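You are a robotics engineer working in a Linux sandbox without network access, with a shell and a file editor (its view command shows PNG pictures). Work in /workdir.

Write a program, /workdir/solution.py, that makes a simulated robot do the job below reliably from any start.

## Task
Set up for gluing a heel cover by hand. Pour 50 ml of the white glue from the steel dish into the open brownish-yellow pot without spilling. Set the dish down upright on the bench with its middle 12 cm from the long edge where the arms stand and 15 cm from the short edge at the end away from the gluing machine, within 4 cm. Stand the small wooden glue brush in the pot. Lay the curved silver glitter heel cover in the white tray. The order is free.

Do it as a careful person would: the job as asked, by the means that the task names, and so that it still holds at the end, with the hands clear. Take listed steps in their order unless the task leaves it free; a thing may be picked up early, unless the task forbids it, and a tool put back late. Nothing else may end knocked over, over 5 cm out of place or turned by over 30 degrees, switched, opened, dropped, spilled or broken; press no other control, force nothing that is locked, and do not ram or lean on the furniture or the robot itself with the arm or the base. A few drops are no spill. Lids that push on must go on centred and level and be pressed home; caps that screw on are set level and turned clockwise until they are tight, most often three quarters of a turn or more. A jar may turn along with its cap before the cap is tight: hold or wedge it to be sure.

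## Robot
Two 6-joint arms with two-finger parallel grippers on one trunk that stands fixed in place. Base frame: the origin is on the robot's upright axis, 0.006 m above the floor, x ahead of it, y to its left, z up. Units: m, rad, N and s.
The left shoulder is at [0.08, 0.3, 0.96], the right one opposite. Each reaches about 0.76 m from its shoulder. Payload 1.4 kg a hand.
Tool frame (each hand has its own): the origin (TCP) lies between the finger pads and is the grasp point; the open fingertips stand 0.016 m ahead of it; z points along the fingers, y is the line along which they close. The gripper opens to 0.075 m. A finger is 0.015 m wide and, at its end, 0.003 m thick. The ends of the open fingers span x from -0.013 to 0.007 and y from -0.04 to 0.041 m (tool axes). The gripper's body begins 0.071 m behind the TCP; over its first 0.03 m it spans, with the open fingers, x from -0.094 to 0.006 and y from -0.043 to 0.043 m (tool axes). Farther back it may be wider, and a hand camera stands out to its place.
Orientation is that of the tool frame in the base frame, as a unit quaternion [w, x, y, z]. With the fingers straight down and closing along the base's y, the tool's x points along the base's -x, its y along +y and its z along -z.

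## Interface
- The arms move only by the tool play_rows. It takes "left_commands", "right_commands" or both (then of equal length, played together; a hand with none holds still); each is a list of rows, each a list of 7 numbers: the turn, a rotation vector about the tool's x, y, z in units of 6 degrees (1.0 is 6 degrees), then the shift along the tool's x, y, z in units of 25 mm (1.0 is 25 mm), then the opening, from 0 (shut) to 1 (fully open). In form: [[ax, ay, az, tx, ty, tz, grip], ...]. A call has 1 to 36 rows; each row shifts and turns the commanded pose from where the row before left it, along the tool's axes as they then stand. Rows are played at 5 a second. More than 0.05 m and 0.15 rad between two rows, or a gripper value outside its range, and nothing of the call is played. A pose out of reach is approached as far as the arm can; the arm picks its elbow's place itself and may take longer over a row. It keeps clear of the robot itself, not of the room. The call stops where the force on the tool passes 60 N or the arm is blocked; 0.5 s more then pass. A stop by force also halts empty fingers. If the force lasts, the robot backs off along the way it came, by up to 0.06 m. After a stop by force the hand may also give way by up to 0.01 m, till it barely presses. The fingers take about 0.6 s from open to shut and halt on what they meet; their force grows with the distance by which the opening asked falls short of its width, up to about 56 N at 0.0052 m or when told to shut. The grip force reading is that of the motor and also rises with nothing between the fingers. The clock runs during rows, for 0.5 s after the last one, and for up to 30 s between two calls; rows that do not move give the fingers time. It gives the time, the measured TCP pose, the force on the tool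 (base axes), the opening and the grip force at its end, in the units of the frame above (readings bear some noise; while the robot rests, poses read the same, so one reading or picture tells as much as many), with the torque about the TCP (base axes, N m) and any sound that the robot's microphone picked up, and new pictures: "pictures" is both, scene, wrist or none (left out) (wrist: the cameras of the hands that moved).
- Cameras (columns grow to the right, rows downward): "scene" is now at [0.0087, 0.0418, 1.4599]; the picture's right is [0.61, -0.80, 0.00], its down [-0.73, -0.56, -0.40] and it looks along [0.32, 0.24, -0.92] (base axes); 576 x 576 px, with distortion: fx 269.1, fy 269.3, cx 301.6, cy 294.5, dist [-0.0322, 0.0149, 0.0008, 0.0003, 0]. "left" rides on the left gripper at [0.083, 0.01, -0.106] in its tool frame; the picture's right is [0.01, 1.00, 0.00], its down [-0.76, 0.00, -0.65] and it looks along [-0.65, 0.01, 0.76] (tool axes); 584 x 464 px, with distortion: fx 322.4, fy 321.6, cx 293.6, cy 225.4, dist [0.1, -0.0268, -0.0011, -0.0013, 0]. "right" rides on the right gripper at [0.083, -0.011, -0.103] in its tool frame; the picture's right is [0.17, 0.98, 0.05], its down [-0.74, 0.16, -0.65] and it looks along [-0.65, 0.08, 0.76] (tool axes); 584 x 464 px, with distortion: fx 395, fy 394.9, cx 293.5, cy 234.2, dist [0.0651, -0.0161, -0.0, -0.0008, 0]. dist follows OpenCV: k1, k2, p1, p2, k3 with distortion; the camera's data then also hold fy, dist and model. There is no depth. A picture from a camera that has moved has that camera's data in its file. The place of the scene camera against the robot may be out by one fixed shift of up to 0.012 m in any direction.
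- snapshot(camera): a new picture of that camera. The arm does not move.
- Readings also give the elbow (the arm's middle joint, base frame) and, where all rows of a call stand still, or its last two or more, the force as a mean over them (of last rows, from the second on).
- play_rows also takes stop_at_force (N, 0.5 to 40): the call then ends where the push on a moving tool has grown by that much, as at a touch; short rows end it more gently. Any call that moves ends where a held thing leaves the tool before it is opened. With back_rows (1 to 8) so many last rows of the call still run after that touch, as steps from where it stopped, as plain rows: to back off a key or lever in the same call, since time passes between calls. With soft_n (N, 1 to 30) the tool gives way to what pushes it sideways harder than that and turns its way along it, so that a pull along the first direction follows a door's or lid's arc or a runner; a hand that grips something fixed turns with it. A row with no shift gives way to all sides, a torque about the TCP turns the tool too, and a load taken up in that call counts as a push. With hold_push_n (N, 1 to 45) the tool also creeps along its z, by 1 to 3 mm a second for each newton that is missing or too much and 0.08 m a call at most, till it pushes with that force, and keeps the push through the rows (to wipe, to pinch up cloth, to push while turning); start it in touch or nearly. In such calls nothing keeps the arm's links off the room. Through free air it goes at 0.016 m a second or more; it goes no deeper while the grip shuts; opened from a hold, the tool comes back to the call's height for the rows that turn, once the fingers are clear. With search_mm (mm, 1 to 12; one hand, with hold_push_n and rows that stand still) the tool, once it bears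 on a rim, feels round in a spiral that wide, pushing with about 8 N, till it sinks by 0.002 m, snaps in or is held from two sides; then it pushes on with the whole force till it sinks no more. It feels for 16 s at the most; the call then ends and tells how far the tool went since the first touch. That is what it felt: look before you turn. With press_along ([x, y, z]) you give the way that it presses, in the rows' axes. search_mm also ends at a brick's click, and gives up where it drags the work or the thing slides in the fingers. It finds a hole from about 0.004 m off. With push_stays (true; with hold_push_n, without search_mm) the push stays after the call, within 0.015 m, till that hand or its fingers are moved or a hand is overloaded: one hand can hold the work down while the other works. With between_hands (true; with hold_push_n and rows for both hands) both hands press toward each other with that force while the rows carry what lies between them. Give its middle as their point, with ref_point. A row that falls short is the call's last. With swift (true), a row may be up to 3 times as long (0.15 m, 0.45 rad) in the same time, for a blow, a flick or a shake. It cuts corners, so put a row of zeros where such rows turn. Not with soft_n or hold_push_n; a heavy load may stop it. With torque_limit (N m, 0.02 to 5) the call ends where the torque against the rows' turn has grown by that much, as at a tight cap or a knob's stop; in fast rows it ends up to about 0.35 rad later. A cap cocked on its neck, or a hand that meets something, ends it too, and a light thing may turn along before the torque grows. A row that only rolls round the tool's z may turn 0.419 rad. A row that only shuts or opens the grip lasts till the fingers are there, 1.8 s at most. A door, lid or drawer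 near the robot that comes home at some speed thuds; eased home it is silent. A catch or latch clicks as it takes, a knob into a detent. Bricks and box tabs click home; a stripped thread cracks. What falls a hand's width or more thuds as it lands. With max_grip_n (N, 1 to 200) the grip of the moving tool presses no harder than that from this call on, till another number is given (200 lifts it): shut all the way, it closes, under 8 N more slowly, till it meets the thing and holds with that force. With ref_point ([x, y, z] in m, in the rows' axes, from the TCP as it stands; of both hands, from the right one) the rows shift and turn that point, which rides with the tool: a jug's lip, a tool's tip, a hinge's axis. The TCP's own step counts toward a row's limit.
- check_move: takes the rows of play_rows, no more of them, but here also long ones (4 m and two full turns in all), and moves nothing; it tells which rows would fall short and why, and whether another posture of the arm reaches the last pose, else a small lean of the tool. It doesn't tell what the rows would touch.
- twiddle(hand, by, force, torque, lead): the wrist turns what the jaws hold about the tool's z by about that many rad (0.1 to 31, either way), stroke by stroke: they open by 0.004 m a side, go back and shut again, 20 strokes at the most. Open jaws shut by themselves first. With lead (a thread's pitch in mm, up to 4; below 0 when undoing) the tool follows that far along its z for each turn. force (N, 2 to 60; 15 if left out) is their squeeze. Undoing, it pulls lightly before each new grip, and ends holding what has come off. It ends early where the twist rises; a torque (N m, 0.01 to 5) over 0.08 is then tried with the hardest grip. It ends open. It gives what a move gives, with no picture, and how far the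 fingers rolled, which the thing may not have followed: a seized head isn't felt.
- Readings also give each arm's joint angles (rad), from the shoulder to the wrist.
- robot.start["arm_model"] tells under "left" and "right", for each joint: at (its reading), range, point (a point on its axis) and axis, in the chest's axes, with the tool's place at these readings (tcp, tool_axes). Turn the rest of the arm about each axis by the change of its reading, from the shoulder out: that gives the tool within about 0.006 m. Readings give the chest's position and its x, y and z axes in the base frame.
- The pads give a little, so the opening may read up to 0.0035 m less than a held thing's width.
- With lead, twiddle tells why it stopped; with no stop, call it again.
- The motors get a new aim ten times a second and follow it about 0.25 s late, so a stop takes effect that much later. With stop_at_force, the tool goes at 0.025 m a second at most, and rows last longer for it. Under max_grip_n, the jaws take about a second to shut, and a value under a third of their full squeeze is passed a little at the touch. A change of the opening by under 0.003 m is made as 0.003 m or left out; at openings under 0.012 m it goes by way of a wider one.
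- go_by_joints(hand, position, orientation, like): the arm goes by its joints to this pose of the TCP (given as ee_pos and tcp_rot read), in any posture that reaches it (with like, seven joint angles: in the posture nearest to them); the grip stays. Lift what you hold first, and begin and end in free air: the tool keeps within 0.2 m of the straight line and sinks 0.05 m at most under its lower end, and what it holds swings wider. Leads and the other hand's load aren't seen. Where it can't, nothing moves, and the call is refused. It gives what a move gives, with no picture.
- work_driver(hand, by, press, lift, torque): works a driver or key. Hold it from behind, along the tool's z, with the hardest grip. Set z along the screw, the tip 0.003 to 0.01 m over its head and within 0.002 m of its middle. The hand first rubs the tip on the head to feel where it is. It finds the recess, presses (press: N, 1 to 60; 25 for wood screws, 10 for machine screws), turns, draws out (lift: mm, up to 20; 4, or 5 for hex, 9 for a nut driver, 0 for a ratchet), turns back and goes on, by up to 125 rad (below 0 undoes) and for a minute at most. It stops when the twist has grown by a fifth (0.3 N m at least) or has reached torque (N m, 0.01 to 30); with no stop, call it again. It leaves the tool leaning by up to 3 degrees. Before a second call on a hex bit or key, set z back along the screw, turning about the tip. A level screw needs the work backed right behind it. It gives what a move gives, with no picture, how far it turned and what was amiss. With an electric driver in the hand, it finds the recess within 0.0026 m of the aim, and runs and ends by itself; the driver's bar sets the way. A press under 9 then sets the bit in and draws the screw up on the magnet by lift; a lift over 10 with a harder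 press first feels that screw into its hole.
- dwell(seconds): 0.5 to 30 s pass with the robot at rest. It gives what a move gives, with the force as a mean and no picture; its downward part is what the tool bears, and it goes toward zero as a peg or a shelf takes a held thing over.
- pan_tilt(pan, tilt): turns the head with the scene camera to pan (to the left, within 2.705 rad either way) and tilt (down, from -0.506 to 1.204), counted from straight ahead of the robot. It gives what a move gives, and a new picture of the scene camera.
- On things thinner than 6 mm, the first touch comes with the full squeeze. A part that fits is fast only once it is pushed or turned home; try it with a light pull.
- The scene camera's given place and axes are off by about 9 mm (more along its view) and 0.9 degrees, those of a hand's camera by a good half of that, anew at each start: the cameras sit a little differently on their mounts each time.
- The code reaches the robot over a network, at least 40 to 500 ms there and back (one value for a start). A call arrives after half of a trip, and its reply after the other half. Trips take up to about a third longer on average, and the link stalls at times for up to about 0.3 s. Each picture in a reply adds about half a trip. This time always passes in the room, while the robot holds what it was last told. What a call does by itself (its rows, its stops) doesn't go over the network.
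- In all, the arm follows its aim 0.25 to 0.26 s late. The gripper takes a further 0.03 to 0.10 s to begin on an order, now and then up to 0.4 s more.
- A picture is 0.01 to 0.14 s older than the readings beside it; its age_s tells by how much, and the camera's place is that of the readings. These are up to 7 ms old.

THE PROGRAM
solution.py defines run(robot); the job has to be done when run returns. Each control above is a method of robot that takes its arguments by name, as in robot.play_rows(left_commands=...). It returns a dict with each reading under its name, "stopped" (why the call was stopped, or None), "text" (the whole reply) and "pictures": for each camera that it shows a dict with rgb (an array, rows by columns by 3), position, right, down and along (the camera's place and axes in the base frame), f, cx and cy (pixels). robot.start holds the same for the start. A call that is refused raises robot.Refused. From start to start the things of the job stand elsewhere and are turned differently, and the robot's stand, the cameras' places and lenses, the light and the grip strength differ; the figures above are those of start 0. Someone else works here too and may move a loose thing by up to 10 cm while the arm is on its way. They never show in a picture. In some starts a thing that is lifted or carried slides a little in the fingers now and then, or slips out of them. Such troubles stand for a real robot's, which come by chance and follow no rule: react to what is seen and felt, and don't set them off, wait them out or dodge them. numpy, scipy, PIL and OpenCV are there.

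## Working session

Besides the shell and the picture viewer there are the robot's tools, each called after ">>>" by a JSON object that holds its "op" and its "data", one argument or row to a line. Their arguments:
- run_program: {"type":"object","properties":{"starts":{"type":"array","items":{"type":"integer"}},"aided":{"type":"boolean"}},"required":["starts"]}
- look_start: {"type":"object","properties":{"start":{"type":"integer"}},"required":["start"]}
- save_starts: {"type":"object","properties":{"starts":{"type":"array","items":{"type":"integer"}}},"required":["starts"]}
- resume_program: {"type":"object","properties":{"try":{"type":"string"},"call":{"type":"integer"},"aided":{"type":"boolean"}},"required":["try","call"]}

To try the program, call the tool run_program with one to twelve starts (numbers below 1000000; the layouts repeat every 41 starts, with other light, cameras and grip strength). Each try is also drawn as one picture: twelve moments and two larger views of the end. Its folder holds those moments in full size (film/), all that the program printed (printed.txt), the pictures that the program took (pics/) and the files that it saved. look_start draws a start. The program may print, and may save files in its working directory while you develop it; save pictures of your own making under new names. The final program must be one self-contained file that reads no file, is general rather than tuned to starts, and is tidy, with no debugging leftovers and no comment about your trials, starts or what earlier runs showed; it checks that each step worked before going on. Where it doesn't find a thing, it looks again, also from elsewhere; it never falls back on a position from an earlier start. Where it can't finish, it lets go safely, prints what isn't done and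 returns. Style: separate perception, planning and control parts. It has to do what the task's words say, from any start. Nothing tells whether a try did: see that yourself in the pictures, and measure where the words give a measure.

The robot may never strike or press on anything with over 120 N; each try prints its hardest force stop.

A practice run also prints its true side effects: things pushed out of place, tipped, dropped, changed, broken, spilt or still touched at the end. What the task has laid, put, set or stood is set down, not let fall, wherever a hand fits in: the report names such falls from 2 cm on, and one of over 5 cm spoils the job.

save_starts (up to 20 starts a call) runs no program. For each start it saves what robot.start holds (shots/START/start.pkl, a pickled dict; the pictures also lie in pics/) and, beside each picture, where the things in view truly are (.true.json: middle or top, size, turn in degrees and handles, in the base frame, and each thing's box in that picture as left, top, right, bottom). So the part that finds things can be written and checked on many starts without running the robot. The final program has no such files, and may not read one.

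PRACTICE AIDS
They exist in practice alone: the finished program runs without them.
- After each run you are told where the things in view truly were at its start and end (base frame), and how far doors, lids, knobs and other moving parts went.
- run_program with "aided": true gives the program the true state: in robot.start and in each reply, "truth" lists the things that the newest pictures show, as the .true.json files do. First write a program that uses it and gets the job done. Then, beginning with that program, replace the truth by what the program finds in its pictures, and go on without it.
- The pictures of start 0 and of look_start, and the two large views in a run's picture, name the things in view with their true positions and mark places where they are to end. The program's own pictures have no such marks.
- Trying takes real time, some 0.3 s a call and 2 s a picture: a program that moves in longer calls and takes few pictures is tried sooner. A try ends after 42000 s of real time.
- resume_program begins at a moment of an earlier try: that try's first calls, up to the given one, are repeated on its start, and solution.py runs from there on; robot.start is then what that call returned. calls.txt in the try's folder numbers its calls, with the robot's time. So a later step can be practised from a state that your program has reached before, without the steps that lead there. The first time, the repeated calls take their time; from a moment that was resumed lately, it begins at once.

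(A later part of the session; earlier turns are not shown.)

View /workdir/tmp/a.png

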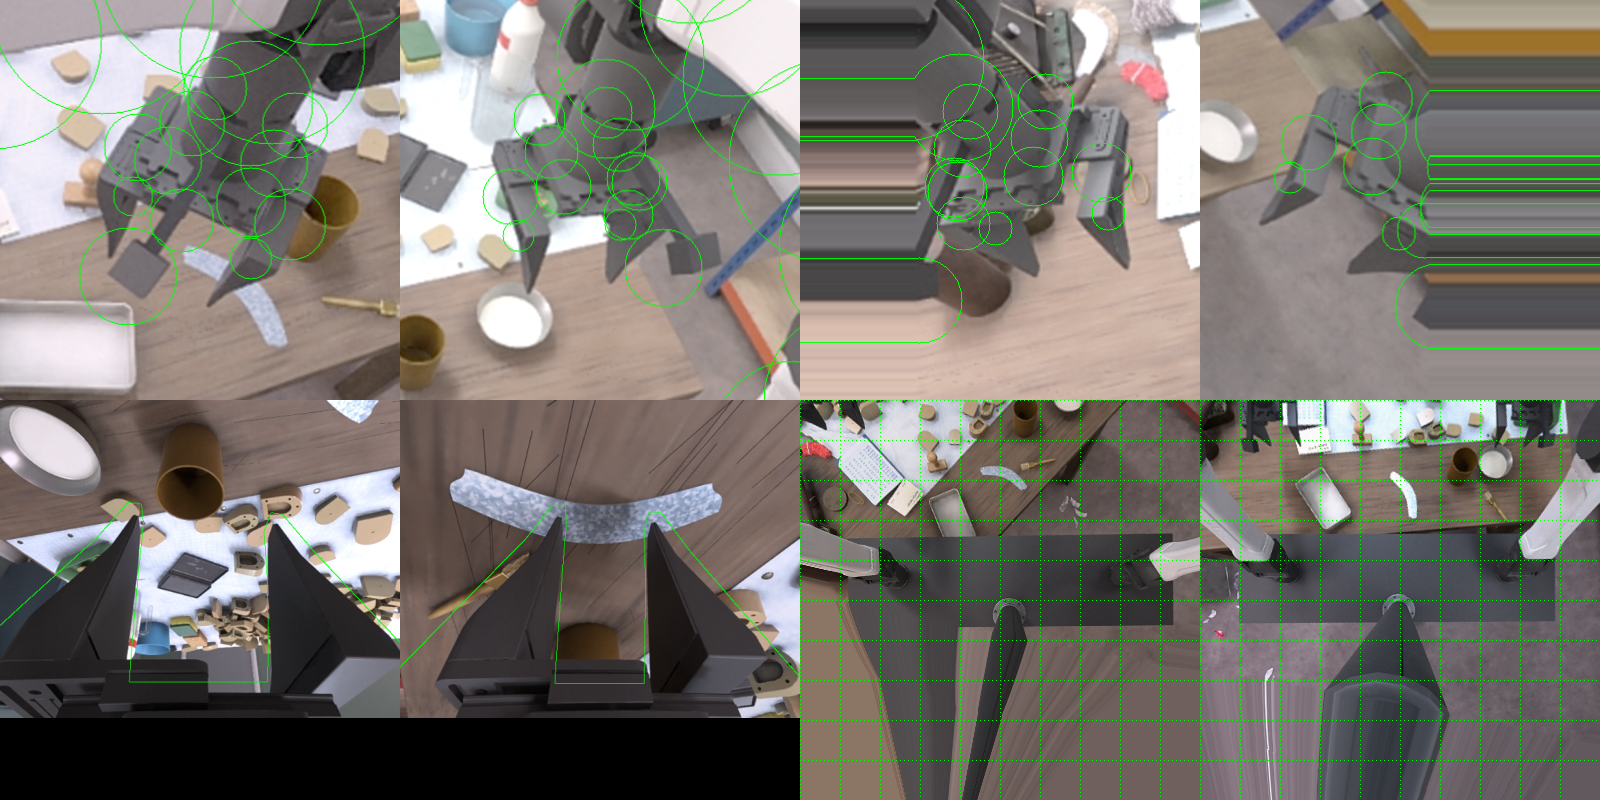

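```bash
cd /workdir && ls -la . src dev runs && cat src/00_head.py src/10_view.py
```

```text
.:
total 48
drwxr-xr-x  9 agent agent 4096 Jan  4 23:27 .
drwxr-xr-x 22 root  root  4096 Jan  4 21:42 ..
drwxr-xr-x  2 agent agent 4096 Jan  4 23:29 dev
drwxr-xr-x  2 agent agent 4096 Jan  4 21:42 pics
drwxr-xr-x  7 agent agent 4096 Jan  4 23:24 runs
drwxr-xr-x 42 agent agent 4096 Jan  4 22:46 shots
-rw-r--r--  1 agent agent 9145 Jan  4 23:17 solution.py
drwxr-xr-x  2 agent agent 4096 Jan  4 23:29 src
drwxr-xr-x  3 agent agent 4096 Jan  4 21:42 start0
drwxr-xr-x  2 agent agent 4096 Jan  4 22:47 tmp

dev:
total 72
drwxr-xr-x 2 agent agent 4096 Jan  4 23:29 .
drwxr-xr-x 9 agent agent 4096 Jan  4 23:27 ..
-rw-r--r-- 1 agent agent 1388 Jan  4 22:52 ba.py
-rw-r--r-- 1 agent agent 6054 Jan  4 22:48 base.py
-rw-r--r-- 1 agent agent 3194 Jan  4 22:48 e1.py
-rw-r--r-- 1 agent agent 3759 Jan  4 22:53 e2.py
-rw-r--r-- 1 agent agent 3091 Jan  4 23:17 e3.py
-rw-r--r-- 1 agent agent 2950 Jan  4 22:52 geo.py
-rw-r--r-- 1 agent agent 3863 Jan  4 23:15 geo2.py
-rw-r--r-- 1 agent agent 1289 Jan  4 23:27 lib.py
-rw-r--r-- 1 agent agent  749 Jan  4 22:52 mont.py
-rw-r--r-- 1 agent agent  410 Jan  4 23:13 show.py
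-rw-r--r-- 1 agent agent 1485 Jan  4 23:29 t_hand.py
-rw-r--r-- 1 agent agent  556 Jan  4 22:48 t_kin.py
-rw-r--r-- 1 agent agent  583 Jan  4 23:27 t_tips.py
-rw-r--r-- 1 agent agent 1251 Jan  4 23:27 t_ves.py
-rw-r--r-- 1 agent agent 2185 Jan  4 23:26 tips.py

runs:
total 28
drwxr-xr-x 7 agent agent 4096 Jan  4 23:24 .
drwxr-xr-x 9 agent agent 4096 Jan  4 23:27 ..
drwxr-xr-x 4 agent agent 4096 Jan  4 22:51 003_start28
drwxr-xr-x 4 agent agent 4096 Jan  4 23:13 004_start28
drwxr-xr-x 4 agent agent 4096 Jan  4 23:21 005_start0
drwxr-xr-x 4 agent agent 4096 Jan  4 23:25 005_start21
drwxr-xr-x 4 agent agent 4096 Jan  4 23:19 005_start9

src:
total 40
drwxr-xr-x 2 agent agent  4096 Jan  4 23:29 .
drwxr-xr-x 9 agent agent  4096 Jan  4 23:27 ..
-rw-r--r-- 1 agent agent  3554 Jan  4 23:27 00_head.py
-rw-r--r-- 1 agent agent  6466 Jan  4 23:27 10_view.py
-rw-r--r-- 1 agent agent 10954 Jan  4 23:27 20_vessel.py
-rw-r--r-- 1 agent agent  6288 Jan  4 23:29 40_kin.py
"""Sets up a bench for gluing a heel cover.

The right hand lays the cover in the tray, pours 50 ml of glue from the dish
into the pot, sets the dish down by the bench's corner and stands the brush in
the pot.  The head camera finds things roughly, the hand cameras measure them.

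Parts: geometry, perception, planning, control, and the job that joins them.
"""
import copy
import itertools
import math
from collections import namedtuple
from math import radians

import cv2
import numpy as np
from scipy.optimize import brentq, least_squares
from scipy.spatial.transform import Rotation

# What the task asks for (ml, m).
POUR_ML = 50.0
GOAL_FROM_FRONT = 0.12
GOAL_FROM_END = 0.15

# Nominal shapes (m); their common scale is measured.
Shape = namedtuple("Shape", "top foot height wall depth")
DISH = Shape(top=0.0505, foot=0.0380, height=0.041, wall=0.0010, depth=0.0385)
POT = Shape(top=0.0360, foot=0.0330, height=0.085, wall=0.0020, depth=0.082)
TRAY_SIZE = np.array([0.170, 0.100, 0.030])
COVER_LENGTH = 0.160
BRUSH_LENGTH = 0.115
BRUSH_RADIUS = 0.005
STRIP_WIDTH = 0.26      # bare wood between the bench's front edge and the mat


class Trouble(Exception):
    """A step could not be done as planned."""


# =============================================================================
# Geometry
# =============================================================================
UP = np.array([0.0, 0.0, 1.0])
FLAT = np.array([1.0, 1.0, 0.0])
FINGERS_DOWN = np.diag([-1.0, 1.0, -1.0])


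def unit(v):
    return np.asarray(v, float) / np.linalg.norm(v, axis=-1, keepdims=True)


def turn(vector):
    """Rotation matrix of a rotation vector."""
    return cv2.Rodrigues(np.asarray(vector, float))[0]


def turn_vector(matrix):
    return Rotation.from_matrix(matrix).as_rotvec()


def turn_x(angle):
    return turn([angle, 0, 0])


def turn_y(angle):
    return turn([0, angle, 0])


def turn_z(angle):
    return turn([0, 0, angle])


def angle_between(a, b):
    return math.atan2(np.linalg.norm(np.cross(a, b)), np.dot(a, b))


def turn_onto(a, b):
    """The least rotation that takes direction a to direction b."""
    axis = np.cross(a, b)
    return turn(axis / max(np.linalg.norm(axis), 1e-12) * angle_between(a, b))


def heading(angle):
    return np.array([math.cos(angle), math.sin(angle), 0.0])


def bearing(v):
    return math.atan2(v[1], v[0])


def apart(a, b):
    """Horizontal distance."""
    return math.hypot(a[0] - b[0], a[1] - b[1])


class Pose(namedtuple("Pose", "p R")):
    """A place and a set of axes."""

    def __matmul__(self, other):
        return Pose(self.p + self.R @ other.p, self.R @ other.R)

    def inverse(self):
        return Pose(-self.R.T @ self.p, self.R.T)

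    def to_world(self, points):
        return np.asarray(points, float) @ self.R.T + self.p

    def to_local(self, points):
        return (np.asarray(points, float) - self.p) @ self.R

    def shifted(self, by):
        return Pose(self.p + by, self.R)

    def raised(self, by):
        return Pose(self.p + UP * by, self.R)

    def turned(self, rotation, about):
        return Pose(about + rotation @ (self.p - about), rotation @ self.R)

    def toward(self, other, share):
        return Pose(self.p + (other.p - self.p) * share,
                    self.R @ turn(turn_vector(self.R.T @ other.R) * share))

    def gap(self, other):
        """Distance and angle to another pose."""
        cosine = (np.trace(self.R.T @ other.R) - 1) / 2
        return np.linalg.norm(other.p - self.p), math.acos(min(1.0, max(-1.0, cosine)))


# =============================================================================
# Perception
# =============================================================================
def sample(image, pixels):
    pixels = np.asarray(pixels, np.float32)
    flat = pixels.reshape(-1, pixels.shape[-2], 2)
    values = cv2.remap(image, flat[..., 0], flat[..., 1], cv2.INTER_LINEAR,
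                       borderMode=cv2.BORDER_REPLICATE)
    return values.reshape(pixels.shape[:-1] + image.shape[2:])


def blur(image, sigma):
    return cv2.GaussianBlur(np.asarray(image, np.float32), (0, 0), sigma)


def disc(radius):
    size = 2 * int(round(radius)) + 1
    return cv2.getStructuringElement(cv2.MORPH_ELLIPSE, (size, size))


def morph(mask, operation, radius):
    return cv2.morphologyEx(mask.astype(np.uint8), operation, disc(radius)) > 0


def blobs(mask, least):
    """The connected parts of a mask with at least so many cells, largest first."""
    count, labels, stats, _ = cv2.connectedComponentsWithStats(mask.astype(np.uint8))
    order = sorted(range(1, count), key=lambda i: -stats[i, cv2.CC_STAT_AREA])
    return [labels == i for i in order if stats[i, cv2.CC_STAT_AREA] >= least]


def tones(rgb):
    """Lightness, redness and blueness as logarithms, so a colour cast is an offset."""
    log = np.log(np.asarray(rgb, np.float32) + 6)
    return np.stack([log[..., 1], log[..., 0] - log[..., 1], log[..., 2] - log[..., 1]], -1)


class View:
    """A picture with its camera's pose and lens."""

    def __init__(self, picture):
        self.rgb = np.ascontiguousarray(picture["rgb"], np.uint8)
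        left, _, right = np.linalg.svd(np.array([picture[k] for k in ("right", "down", "along")]).T)
        self.pose = Pose(np.array(picture["position"], float), left @ right)
        self.lens = np.array([[picture["f"], 0, picture["cx"]],
                              [0, picture.get("fy", picture["f"]), picture["cy"]], [0, 0, 1.0]])
        self.dist = np.array(picture.get("dist", np.zeros(5)), float)
        self.hidden = np.zeros(self.rgb.shape[:2], np.uint8)    # where the robot is in the way

    def project(self, points):
        local = self.pose.to_local(points)
        depth = np.maximum(local[..., 2], 1e-3)
        x, y = local[..., 0] / depth, local[..., 1] / depth
        k1, k2, p1, p2, k3 = self.dist
        square = x * x + y * y
        r2 = np.minimum(square, 3.5)
        gain = 1 + r2 * (k1 + r2 * (k2 + r2 * k3))
        near = square < 3.5
        u = x * gain + near * (2 * p1 * x * y + p2 * (r2 + 2 * x * x))
        v = y * gain + near * (p1 * (r2 + 2 * y * y) + 2 * p2 * x * y)
        pixels = np.stack([u, v], -1) * np.diag(self.lens)[:2] + self.lens[:2, 2]
        return np.clip(pixels, -5000, 5000)

    def rays(self, pixels):
        flat = cv2.undistortPoints(np.asarray(pixels, float).reshape(-1, 1, 2), self.lens, self.dist)
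        return unit(np.c_[flat[:, 0], np.ones(len(flat))] @ self.pose.R.T)

    def shows(self, pixels):
        """Whether pixels lie in the picture and not behind the robot."""
        size = np.array(self.rgb.shape[1::-1])
        inside = ((pixels > 2) & (pixels < size - 3)).all(-1)
        return inside & (sample(self.hidden, pixels) == 0)

    def hide(self, points):
        """Mark the outline of a convex body as being in the way."""
        hull = cv2.convexHull(self.project(points).astype(np.int32))
        cv2.fillConvexPoly(self.hidden, hull, 255)

    def at_height(self, point, z):
        """Where the line of sight through a point meets the height z."""
        ray = point - self.pose.p
        return self.pose.p + ray * (z - self.pose.p[2]) / ray[2]


# ---- the fingertips ---------------------------------------------------------
TIP_AHEAD = 0.016
TIP_CORNER = np.array([0.004, 0.0018, TIP_AHEAD])   # in tool axes, beyond half the opening
FINGER_EDGE = np.array([(-2.4, 16), (-2.6, 6), (-1.2, 0), (1.2, 0), (4.4, 6), (7.6, 12),
                        (10.2, 16), (16, 24), (-2.4, 24)]) * 1e-3


def find_fingertip(view, tool, opening, side):
    """The pixel at which one finger ends, or None."""
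    cell = 0.00025
    corner = TIP_CORNER * [1, side, 1] + [0, side * opening / 2, 0]
    across, back = np.meshgrid(np.arange(-120, 120) * cell, np.arange(-90, 150) * cell)
    grid = corner + across[..., None] * [0, side, 0] + back[..., None] * unit([-0.82, 0, -0.57])
    pixels = view.project(tool.to_world(grid))
    light = np.log(blur(sample(view.rgb, pixels).max(2), 1.2) + 8)
    slope = [cv2.Sobel(light, -1, 1, 0), cv2.Sobel(light, -1, 0, 1)]
    slope = [s / (np.hypot(*slope) + 0.25) for s in slope]
    finger = np.ones((70, 100), np.float32)
    cv2.fillPoly(finger, [np.round(FINGER_EDGE / cell + [50, 10]).astype(np.int32)], 0.0)
    edge = [cv2.Sobel(blur(finger, 1.2), -1, 1, 0), cv2.Sobel(blur(finger, 1.2), -1, 0, 1)]
    match = sum(cv2.matchTemplate(s, e, cv2.TM_CCORR) for s, e in zip(slope, edge))
    row, column = np.add(np.unravel_index(match.argmax(), match.shape), (10, 50))
    # From inside the finger, follow the dark run outward until it ends.
    row, column = row + 40, column + 5
    dark = np.median(light[row - 4:row + 12, column - 4:column + 4])
    bright = np.percentile(light[max(row - 65, 0):row - 42, column - 20:column + 10], 30)
    if bright - dark < 0.25:
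        return None
    body = morph(light < math.log((math.exp(dark) + math.exp(bright)) / 2), cv2.MORPH_OPEN, 3)
    body[row + 12:], body[:, :column - 30], body[:, column + 35:] = False, False, False
    part = next((b for b in blobs(body, 200) if b[row:row + 12, column].any()), None)
    if part is None:
        return None
    rows, columns = np.nonzero(part)
    end = rows < rows.min() + 4
    if np.ptp(columns[rows < rows.min() + 12]) > 30 or abs(rows.min() + 40 - row) > 28:
        return None
    return pixels[rows.min(), int(round(columns[end].mean()))]


def camera_offset(view, tool, opening):
    """How far a hand camera sits from its given place (tool axes), or None."""
    tips = [find_fingertip(view, tool, opening, side) for side in (-1, 1)]
    if any(tip is None for tip in tips):
        return None
    corners = np.array([TIP_CORNER * [1, s, 1] + [0, s * opening / 2, 0] for s in (-1, 1)])
    fit = least_squares(lambda d: (view.project(tool.to_world(corners - d)) - tips).ravel(),
                        np.zeros(3), x_scale=0.001)
    return fit.x if abs(fit.fun).max() < 2.5 and np.linalg.norm(fit.x) < 0.018 else None
```

```bash
cd /workdir && cat src/20_vessel.py src/40_kin.py
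```

```text
# ---- the dish and the pot ---------------------------------------------------
RIM, SIDE, GLUE = range(3)      # kinds of edge


class Vessel:
    """An open, tapered, round vessel: the middle of its rim, its axis and its glue level."""

    def __init__(self, shape, scale, centre, axis=UP, level=None):
        self.shape, self.scale = shape, scale
        self.centre, self.axis = np.array(centre, float), unit(axis)
        self.level = level          # the glue's depth under the rim, at scale 1

    @property
    def radius(self):
        return self.shape.top * self.scale

    @property
    def height(self):
        return self.shape.height * self.scale

    @property
    def flare(self):
        return (self.shape.top - self.shape.foot) / self.shape.height

    @property
    def frame(self):
        return Pose(self.centre, turn_onto(UP, self.axis))

    def but(self, **changes):
        other = copy.copy(self)
        other.__dict__.update(changes)
        return other

    def carried(self, pose):
        return self.but(centre=pose.to_world(self.centre), axis=pose.R @ self.axis)

    def rescaled(self, scale, eye):
        """The vessel of another size that looks the same from the eye."""
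        return self.but(scale=scale, centre=eye + (self.centre - eye) * scale / self.scale)

    def wall(self, angle, depth, inset=0.0):
        """Points on the wall, by their angle round the axis and depth under the rim."""
        angle, depth = np.broadcast_arrays(angle, depth)
        radius = self.shape.top - inset - self.flare * depth
        local = np.stack([radius * np.cos(angle), radius * np.sin(angle), -depth], -1)
        return self.frame.to_world(local * self.scale)

    def hull(self, margin=0.0, count=16):
        angle = np.linspace(0, 2 * np.pi, count, endpoint=False)
        depth = np.array([-margin, self.shape.height / 2, self.shape.height + margin])
        return self.wall(angle[:, None], depth, -margin).reshape(-1, 3)

    def _under(self, surface):
        """ml under a surface, given as its height over the rim along one diameter."""
        inner = self.shape.top - self.shape.wall
        x, y = np.meshgrid(*[np.linspace(-inner, inner, 121)] * 2)
        floor = np.maximum(-self.shape.depth, (np.hypot(x, y) - inner) / self.flare)
        return np.maximum(surface(x / inner) - floor, 0).mean() * (2 * inner * 121 / 120) ** 2 \
            * self.scale ** 3 * 1e6

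    def content(self):
        """ml of glue in it."""
        return self._under(lambda x: -self.level)

    def capacity(self, tilt, head=0.0):
        """ml that stay in it at a tilt, if the glue stands `head` over the lip."""
        inner = self.shape.top - self.shape.wall
        return self._under(lambda x: (x - 1) * inner * math.tan(tilt) + head / math.cos(tilt))

    def edges(self, eye):
        """The edges seen from the eye: rows of kind, angle, depth and the way that the edge runs."""
        eye = self.frame.to_local(eye) / self.scale
        top, height = self.shape.top, self.shape.height
        angle = np.linspace(0, 2 * np.pi, 120, endpoint=False)
        out = np.c_[np.cos(angle), np.sin(angle)]
        facing = out @ eye[:2] - top - self.flare * eye[2]      # > 0 where the outside shows
        rows = [(RIM, a, 0, 0.01, 0) for a in (angle[facing < 0] if self.shape is POT else angle)]
        if self.shape is POT and facing.max() > 0:
            rows += [(SIDE, a, height, 0.01, 0) for a in angle[facing > 0]]
            spread = math.acos((top + self.flare * eye[2]) / np.linalg.norm(eye[:2]))
            rows += [(SIDE, bearing(eye) + s * spread, d, 0, -s * 0.0004)
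                     for s in (-1, 1) for d in np.linspace(0.05, 0.95, 18) * height]
        if self.level is not None and eye[2] > 0:
            shore = out * (top - self.shape.wall - self.flare * self.level)
            through = shore + (eye[:2] - shore) * self.level / (eye[2] + self.level)
            clear = np.linalg.norm(through, axis=1) < top - 0.004
            rows += [(GLUE, a, 0, 0.01, 0) for a in angle[clear]]
        return np.array(rows)

    def trace(self, view, edges, up=None):
        """Pixels and outward normals of edges; the glue lies square to `up`, else to the axis."""
        kind, angle, depth, by_angle, by_depth = edges.T
        angle, depth = np.r_[angle, angle + by_angle], np.r_[depth, depth + by_depth]
        glue = np.tile(kind == GLUE, 2)
        if glue.any():
            normal = UP if up is None else up @ self.frame.R
            lean = (normal[0] * np.cos(angle) + normal[1] * np.sin(angle)) / normal[2]
            shore = (self.level + lean * (self.shape.top - self.shape.wall)) / (1 + lean * self.flare)
            depth = np.where(glue, shore, depth)
        here, ahead = np.split(view.project(self.wall(angle, depth, glue * self.shape.wall)), 2)
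        along = unit(ahead - here)
        return here, np.c_[-along[:, 1], along[:, 0]]


class VesselFinder:
    """Fits a vessel's outline to the edges in a view."""

    def __init__(self, view):
        self.view = view
        self.tone = tones(blur(view.rgb, 0.6))
        self.colour = blur(view.rgb, 0.6) / 255

    def contrast(self, vessel, kind, pixels, normals, step):
        """How much the picture looks like each edge there, from 0 to 1."""
        inner = sample(self.colour, pixels - normals * step)
        outer = sample(self.colour, pixels + normals * step)
        change = inner - outer
        if vessel.shape is POT:
            rim = (change[..., 0] * 0.7 - change[..., 2]) * 2.5
        else:
            rim = np.linalg.norm(change, axis=-1) * 0.5 + abs(change[..., 0] - change[..., 2])
        value = np.maximum(np.where(kind == GLUE, change.mean(-1), rim), 0)
        return value / (value + 0.05) * self.view.shows(pixels)

    def search(self, guess, reach, up):
        """Slide and size the outline in the picture to where it fits best."""
        view, eye = self.view, self.view.pose.p
        distance = np.linalg.norm(guess.centre - eye)
        edges = guess.edges(eye)[::3]
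        pixels, normals = guess.trace(view, edges, up)
        middle = view.project(guess.centre)
        span = reach / distance * view.lens[0, 0]
        step = max(1.5, span / 22)
        shifts = np.array(list(itertools.product(np.arange(-span, span + step, step), repeat=2)))
        best = (-1, None, None)
        for size in np.linspace(-1, 1, 7) * min(0.09, reach / distance) + 1:
            moved = middle + (pixels - middle) * size + shifts[:, None]
            score = self.contrast(guess, edges[:, 0], moved, normals, step + 0.5).mean(1)
            score *= 0.5 + self.filled(guess, middle, size, shifts)
            if score.max() > best[0]:
                best = (score.max(), shifts[score.argmax()], size)
        return guess.but(centre=eye + view.rays(middle + best[1])[0] * distance / best[2])

    def filled(self, guess, middle, size, shifts):
        """The share of the outline's inside that has the vessel's colour."""
        inside = guess.wall(np.linspace(0, 2 * np.pi, 12, endpoint=False), 0.0, guess.shape.top * 0.45)
        pixels = middle + (self.view.project(inside) - middle) * size + shifts[:, None]
        tone = sample(self.tone, pixels) - np.median(self.tone[self.view.hidden == 0], axis=0)
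        if guess.shape is POT:
            return (tone[..., 2] < -0.4).mean(1)
        return ((tone[..., 0] > -0.1) & (tone[..., 2] > -0.15)).mean(1)

    def find(self, guess, reach=0.03, up=None, lean=radians(6)):
        """The vessel near a guess, or None.  Its axis may differ by about `lean`."""
        if not self.view.shows(self.view.project(guess.hull())).any():
            return None
        vessel = self.search(guess, reach, up)
        if reach > 0.012:
            vessel = self.search(vessel, 0.008, up)
        for width in (6, 5, 4, 3, 2, 2):
            edges = vessel.edges(self.view.pose.p)
            pixels, normals = vessel.trace(self.view, edges, up)
            shown = self.view.shows(pixels)
            offsets = np.arange(-width, width + 0.01, 0.125)
            strength = self.contrast(vessel, edges[:, 0], pixels + offsets[:, None, None] * normals,
                                     normals, 1.2)
            peak = (strength * (1 - 0.15 * (offsets[:, None] / 6) ** 2)).argmax(0)
            good = shown & (strength.max(0) > 0.2) & (abs(offsets[peak]) < width - 0.2)
            if good.sum() < 30:
                return None
            seen = pixels + offsets[peak, None] * normals
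            vessel, miss = self.settle(vessel, guess, lean, up, edges[good], seen[good], normals[good])
        vessel.support = (miss < 1.0).sum() / max(shown.sum(), 0.6 * len(edges))
        vessel.shore = (miss < 1.0)[edges[good, 0] == GLUE].sum() / 120
        return vessel if vessel.support > 0.5 else None

    def settle(self, vessel, guess, lean, up, edges, seen, normals):
        """The least-squares fit of a vessel to edge pixels, and how far it misses each."""
        axes = vessel.frame.R[:, :2]

        def changed(x):
            level = None if vessel.level is None else vessel.level + x[5] * 1e-3
            return vessel.but(centre=vessel.centre + x[:3] * 1e-3,
                              axis=unit(vessel.axis + axes @ x[3:5] * 0.01), level=level)

        def misses(x):
            return ((changed(x).trace(self.view, edges, up)[0] - seen) * normals).sum(1)

        def residuals(x):
            miss = misses(x)
            return np.r_[miss / (1 + (miss / 0.7) ** 2) ** 0.375,
                         (changed(x).axis - guess.axis) / lean, x[5] * 0.02]

        x = least_squares(residuals, np.zeros(6), method="lm", max_nfev=100, xtol=1e-3).x
        return changed(x), abs(misses(x))

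    def find_level(self, vessel, up=None):
        """The depth at which the glue's edge shows best on the wall."""
        levels = np.arange(0.3, 1.0, 0.01) * vessel.shape.depth
        scores = []
        for level in levels:
            trial = vessel.but(level=level)
            edges = trial.edges(self.view.pose.p)
            edges = edges[edges[:, 0] == GLUE]
            if len(edges) < 8:
                scores.append(0)
                continue
            pixels, normals = trial.trace(self.view, edges, up)
            scores.append(self.contrast(trial, edges[:, 0], pixels, normals, 1.5).sum() / (len(edges) + 20))
        return levels[np.argmax(scores)]

    def find_filled(self, guess, reach=0.03, up=None, lean=radians(6)):
        """As `find`, for a vessel whose glue level is not known."""
        found = []
        for level in (guess.level, None):
            vessel = self.find(guess.but(level=level), reach, up, lean)
            if vessel is not None:
                found.append(self.find(vessel.but(level=self.find_level(vessel, up)), 0.003, up, lean))
        found = [v for v in found if v is not None and v.shore > 0.12]
        return max(found, key=lambda v: v.support, default=None)


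# =============================================================================
# Planning
# =============================================================================
class Kinematics:
    """Closed-form kinematics of one arm.

    Its angles are: swing, shoulder, elbow, wrist pitch, wrist yaw and roll.
    """

    def __init__(self, model, chest):
        used = [0, 1, 3, 4, 5, 6]
        point = np.array(model["point"])[used] + chest
        axis = np.array(model["axis"])[used]
        tool = Pose(np.array(model["tcp"]) + chest, np.array(model["tool_axes"]).T)
        wrist = point[4] + axis[4] * ((point[5] - point[4]) @ axis[4])
        self.base = np.r_[point[0, :2], point[1, 2]]
        self.lengths = [apart(point[0], point[1]), np.linalg.norm(point[2] - point[1]),
                        np.linalg.norm(point[3] - point[2]), np.linalg.norm(wrist - point[3])]
        self.wrist = tool.to_local(wrist)
        now = self.angles(tool)
        link = turn_z(now[0]) @ turn_y(now[1:4].sum())
        own_axes = [UP, link[:, 1], link[:, 1], link[:, 1], link[:, 0], tool.R[:, 2]]
        sign = np.sign((axis * own_axes).sum(1))
        room = np.array(model["range"])[used] - np.array(model["at"])[used, None]
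        self.low, self.high = np.sort(now[:, None] + sign[:, None] * room, axis=1).T
        self.low[2] = 0.2       # the elbow stays bent

    def angles(self, tool):
        offset, upper, fore, link = self.lengths
        x, y, z = tool.p + tool.R @ self.wrist - self.base
        swing = math.atan2(y, x)
        axes = turn_z(-swing) @ tool.R
        pitch = math.atan2(axes[0, 2], axes[2, 2]) % (2 * math.pi)
        out, rise = math.hypot(x, y) - offset - link * math.sin(pitch), z - link * math.cos(pitch)
        cosine = (out * out + rise * rise - upper ** 2 - fore ** 2) / (2 * upper * fore)
        if abs(cosine) > 1:
            return None
        elbow = math.acos(cosine)
        shoulder = math.atan2(out, rise) - math.atan2(fore * math.sin(elbow), upper + fore * cosine)
        return np.array([swing, shoulder, elbow, pitch - shoulder - elbow,
                         -math.asin(min(1.0, max(-1.0, axes[1, 2]))), math.atan2(axes[1, 0], axes[1, 1])])

    def joints(self, angles):
        """Where the shoulder, the elbow and the two wrist joints are."""
        slopes = np.r_[math.pi / 2, np.cumsum(angles[1:4])]
        out, rise = np.cumsum(self.lengths * np.sin(slopes)), np.cumsum(self.lengths * np.cos(slopes))
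        return self.base + out[:, None] * heading(angles[0]) + rise[:, None] * UP

    def tool(self, angles):
        axes = turn_z(angles[0]) @ turn_y(angles[1:4].sum()) @ turn_x(angles[4]) @ turn_z(angles[5])
        return Pose(self.joints(angles)[-1] - axes @ self.wrist, axes)

    def slack(self, tool):
        """How far (rad) the joint nearest its end is from it; below 0 if out of reach."""
        angles = self.angles(tool)
        return -1.0 if angles is None else min((angles - self.low).min(), (self.high - angles).min())


class ArmModel:
    """An arm's reach and bulk, and what has been learnt about the errors of its readings."""

    # Sections of a finger: z, x from, x to, thickness.
    FINGER = np.array([(0.016, -0.001, 0.007, 0.003), (-0.010, -0.016, 0.003, 0.012),
                       (-0.040, -0.042, -0.004, 0.028), (-0.071, -0.075, -0.011, 0.044)])

    def __init__(self, kinematics, mount):
        self.kinematics = kinematics
        self.mount = mount                  # the hand camera in the tool's frame, as given
        self.camera_shift = np.zeros(3)     # the error of that place
        self.droop = np.zeros(3)            # read against true orientation, in the arm's plane

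    def error(self, tool):
        swing = bearing(tool.to_world(self.kinematics.wrist) - self.kinematics.base)
        return turn(turn_z(swing) @ self.droop)

    def as_read(self, tool):
        return Pose(tool.p, self.error(tool) @ tool.R)

    def as_true(self, tool):
        return Pose(tool.p, self.error(tool).T @ tool.R)

    def learn_upright(self, tool, seen_up):
        """Correct the droop from how a plumb line appears with the tool at this pose."""
        swing = bearing(tool.to_world(self.kinematics.wrist) - self.kinematics.base)
        self.droop = self.droop + turn_z(-swing) @ turn_vector(turn_onto(UP, seen_up))

    def camera(self, tool):
        return tool @ self.mount.shifted(self.camera_shift)

    def slack(self, tool):
        return self.kinematics.slack(self.as_read(tool))

    def outward(self, point):
        return bearing(point - self.kinematics.base)

    def hand_hulls(self, opening, margin=0.002):
        """Convex parts that cover the fingers and the gripper's body (tool axes)."""
        hulls = [np.array(list(itertools.product((-0.094, 0.006), (-0.09, 0.09), (-0.069, -0.10))))]
        for side in (-1, 1):
            for pair in zip(self.FINGER, self.FINGER[1:]):
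                hulls.append(np.array([(x, side * (opening / 2 + y), z + margin) for z, a, b, thick in pair
                                       for x in (a - margin, b + margin) for y in (-margin, thick + margin)]))
        return hulls

    def hand_balls(self, opening):
        """Balls (x, y, z, radius in tool axes) that cover the hand but for the fingers' ends."""
        balls = [(-0.044, 0, -0.125, 0.036), (*(self.mount.p - self.mount.R[:, 2] * 0.01), 0.026),
                 (0.035, 0, -0.105, 0.018)]
        for side in (-1, 1):
            balls += [(-0.014, side * (opening / 2 + 0.008), -0.026, 0.014),
                      (-0.032, side * (opening / 2 + 0.018), -0.055, 0.023)]
            balls += [(x, side * 0.028, -0.087, 0.021) for x in (-0.078, -0.044, -0.010)]
        return np.array(balls)

    def balls(self, tool, opening):
        """Balls that cover the hand and the arm (base frame)."""
        hand = self.hand_balls(opening)
        hand[:, :3] = tool.to_world(hand[:, :3])
        angles = self.kinematics.angles(self.as_read(tool))
        if angles is None:
            return hand
        shoulder, elbow, pitch, wrist = self.kinematics.joints(angles)
        arm = np.vstack([np.linspace(shoulder, elbow, 6)[3:], np.linspace(elbow, pitch, 6)[1:], [wrist]])
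        return np.vstack([hand, np.c_[arm, np.full(len(arm), 0.048)]])
```

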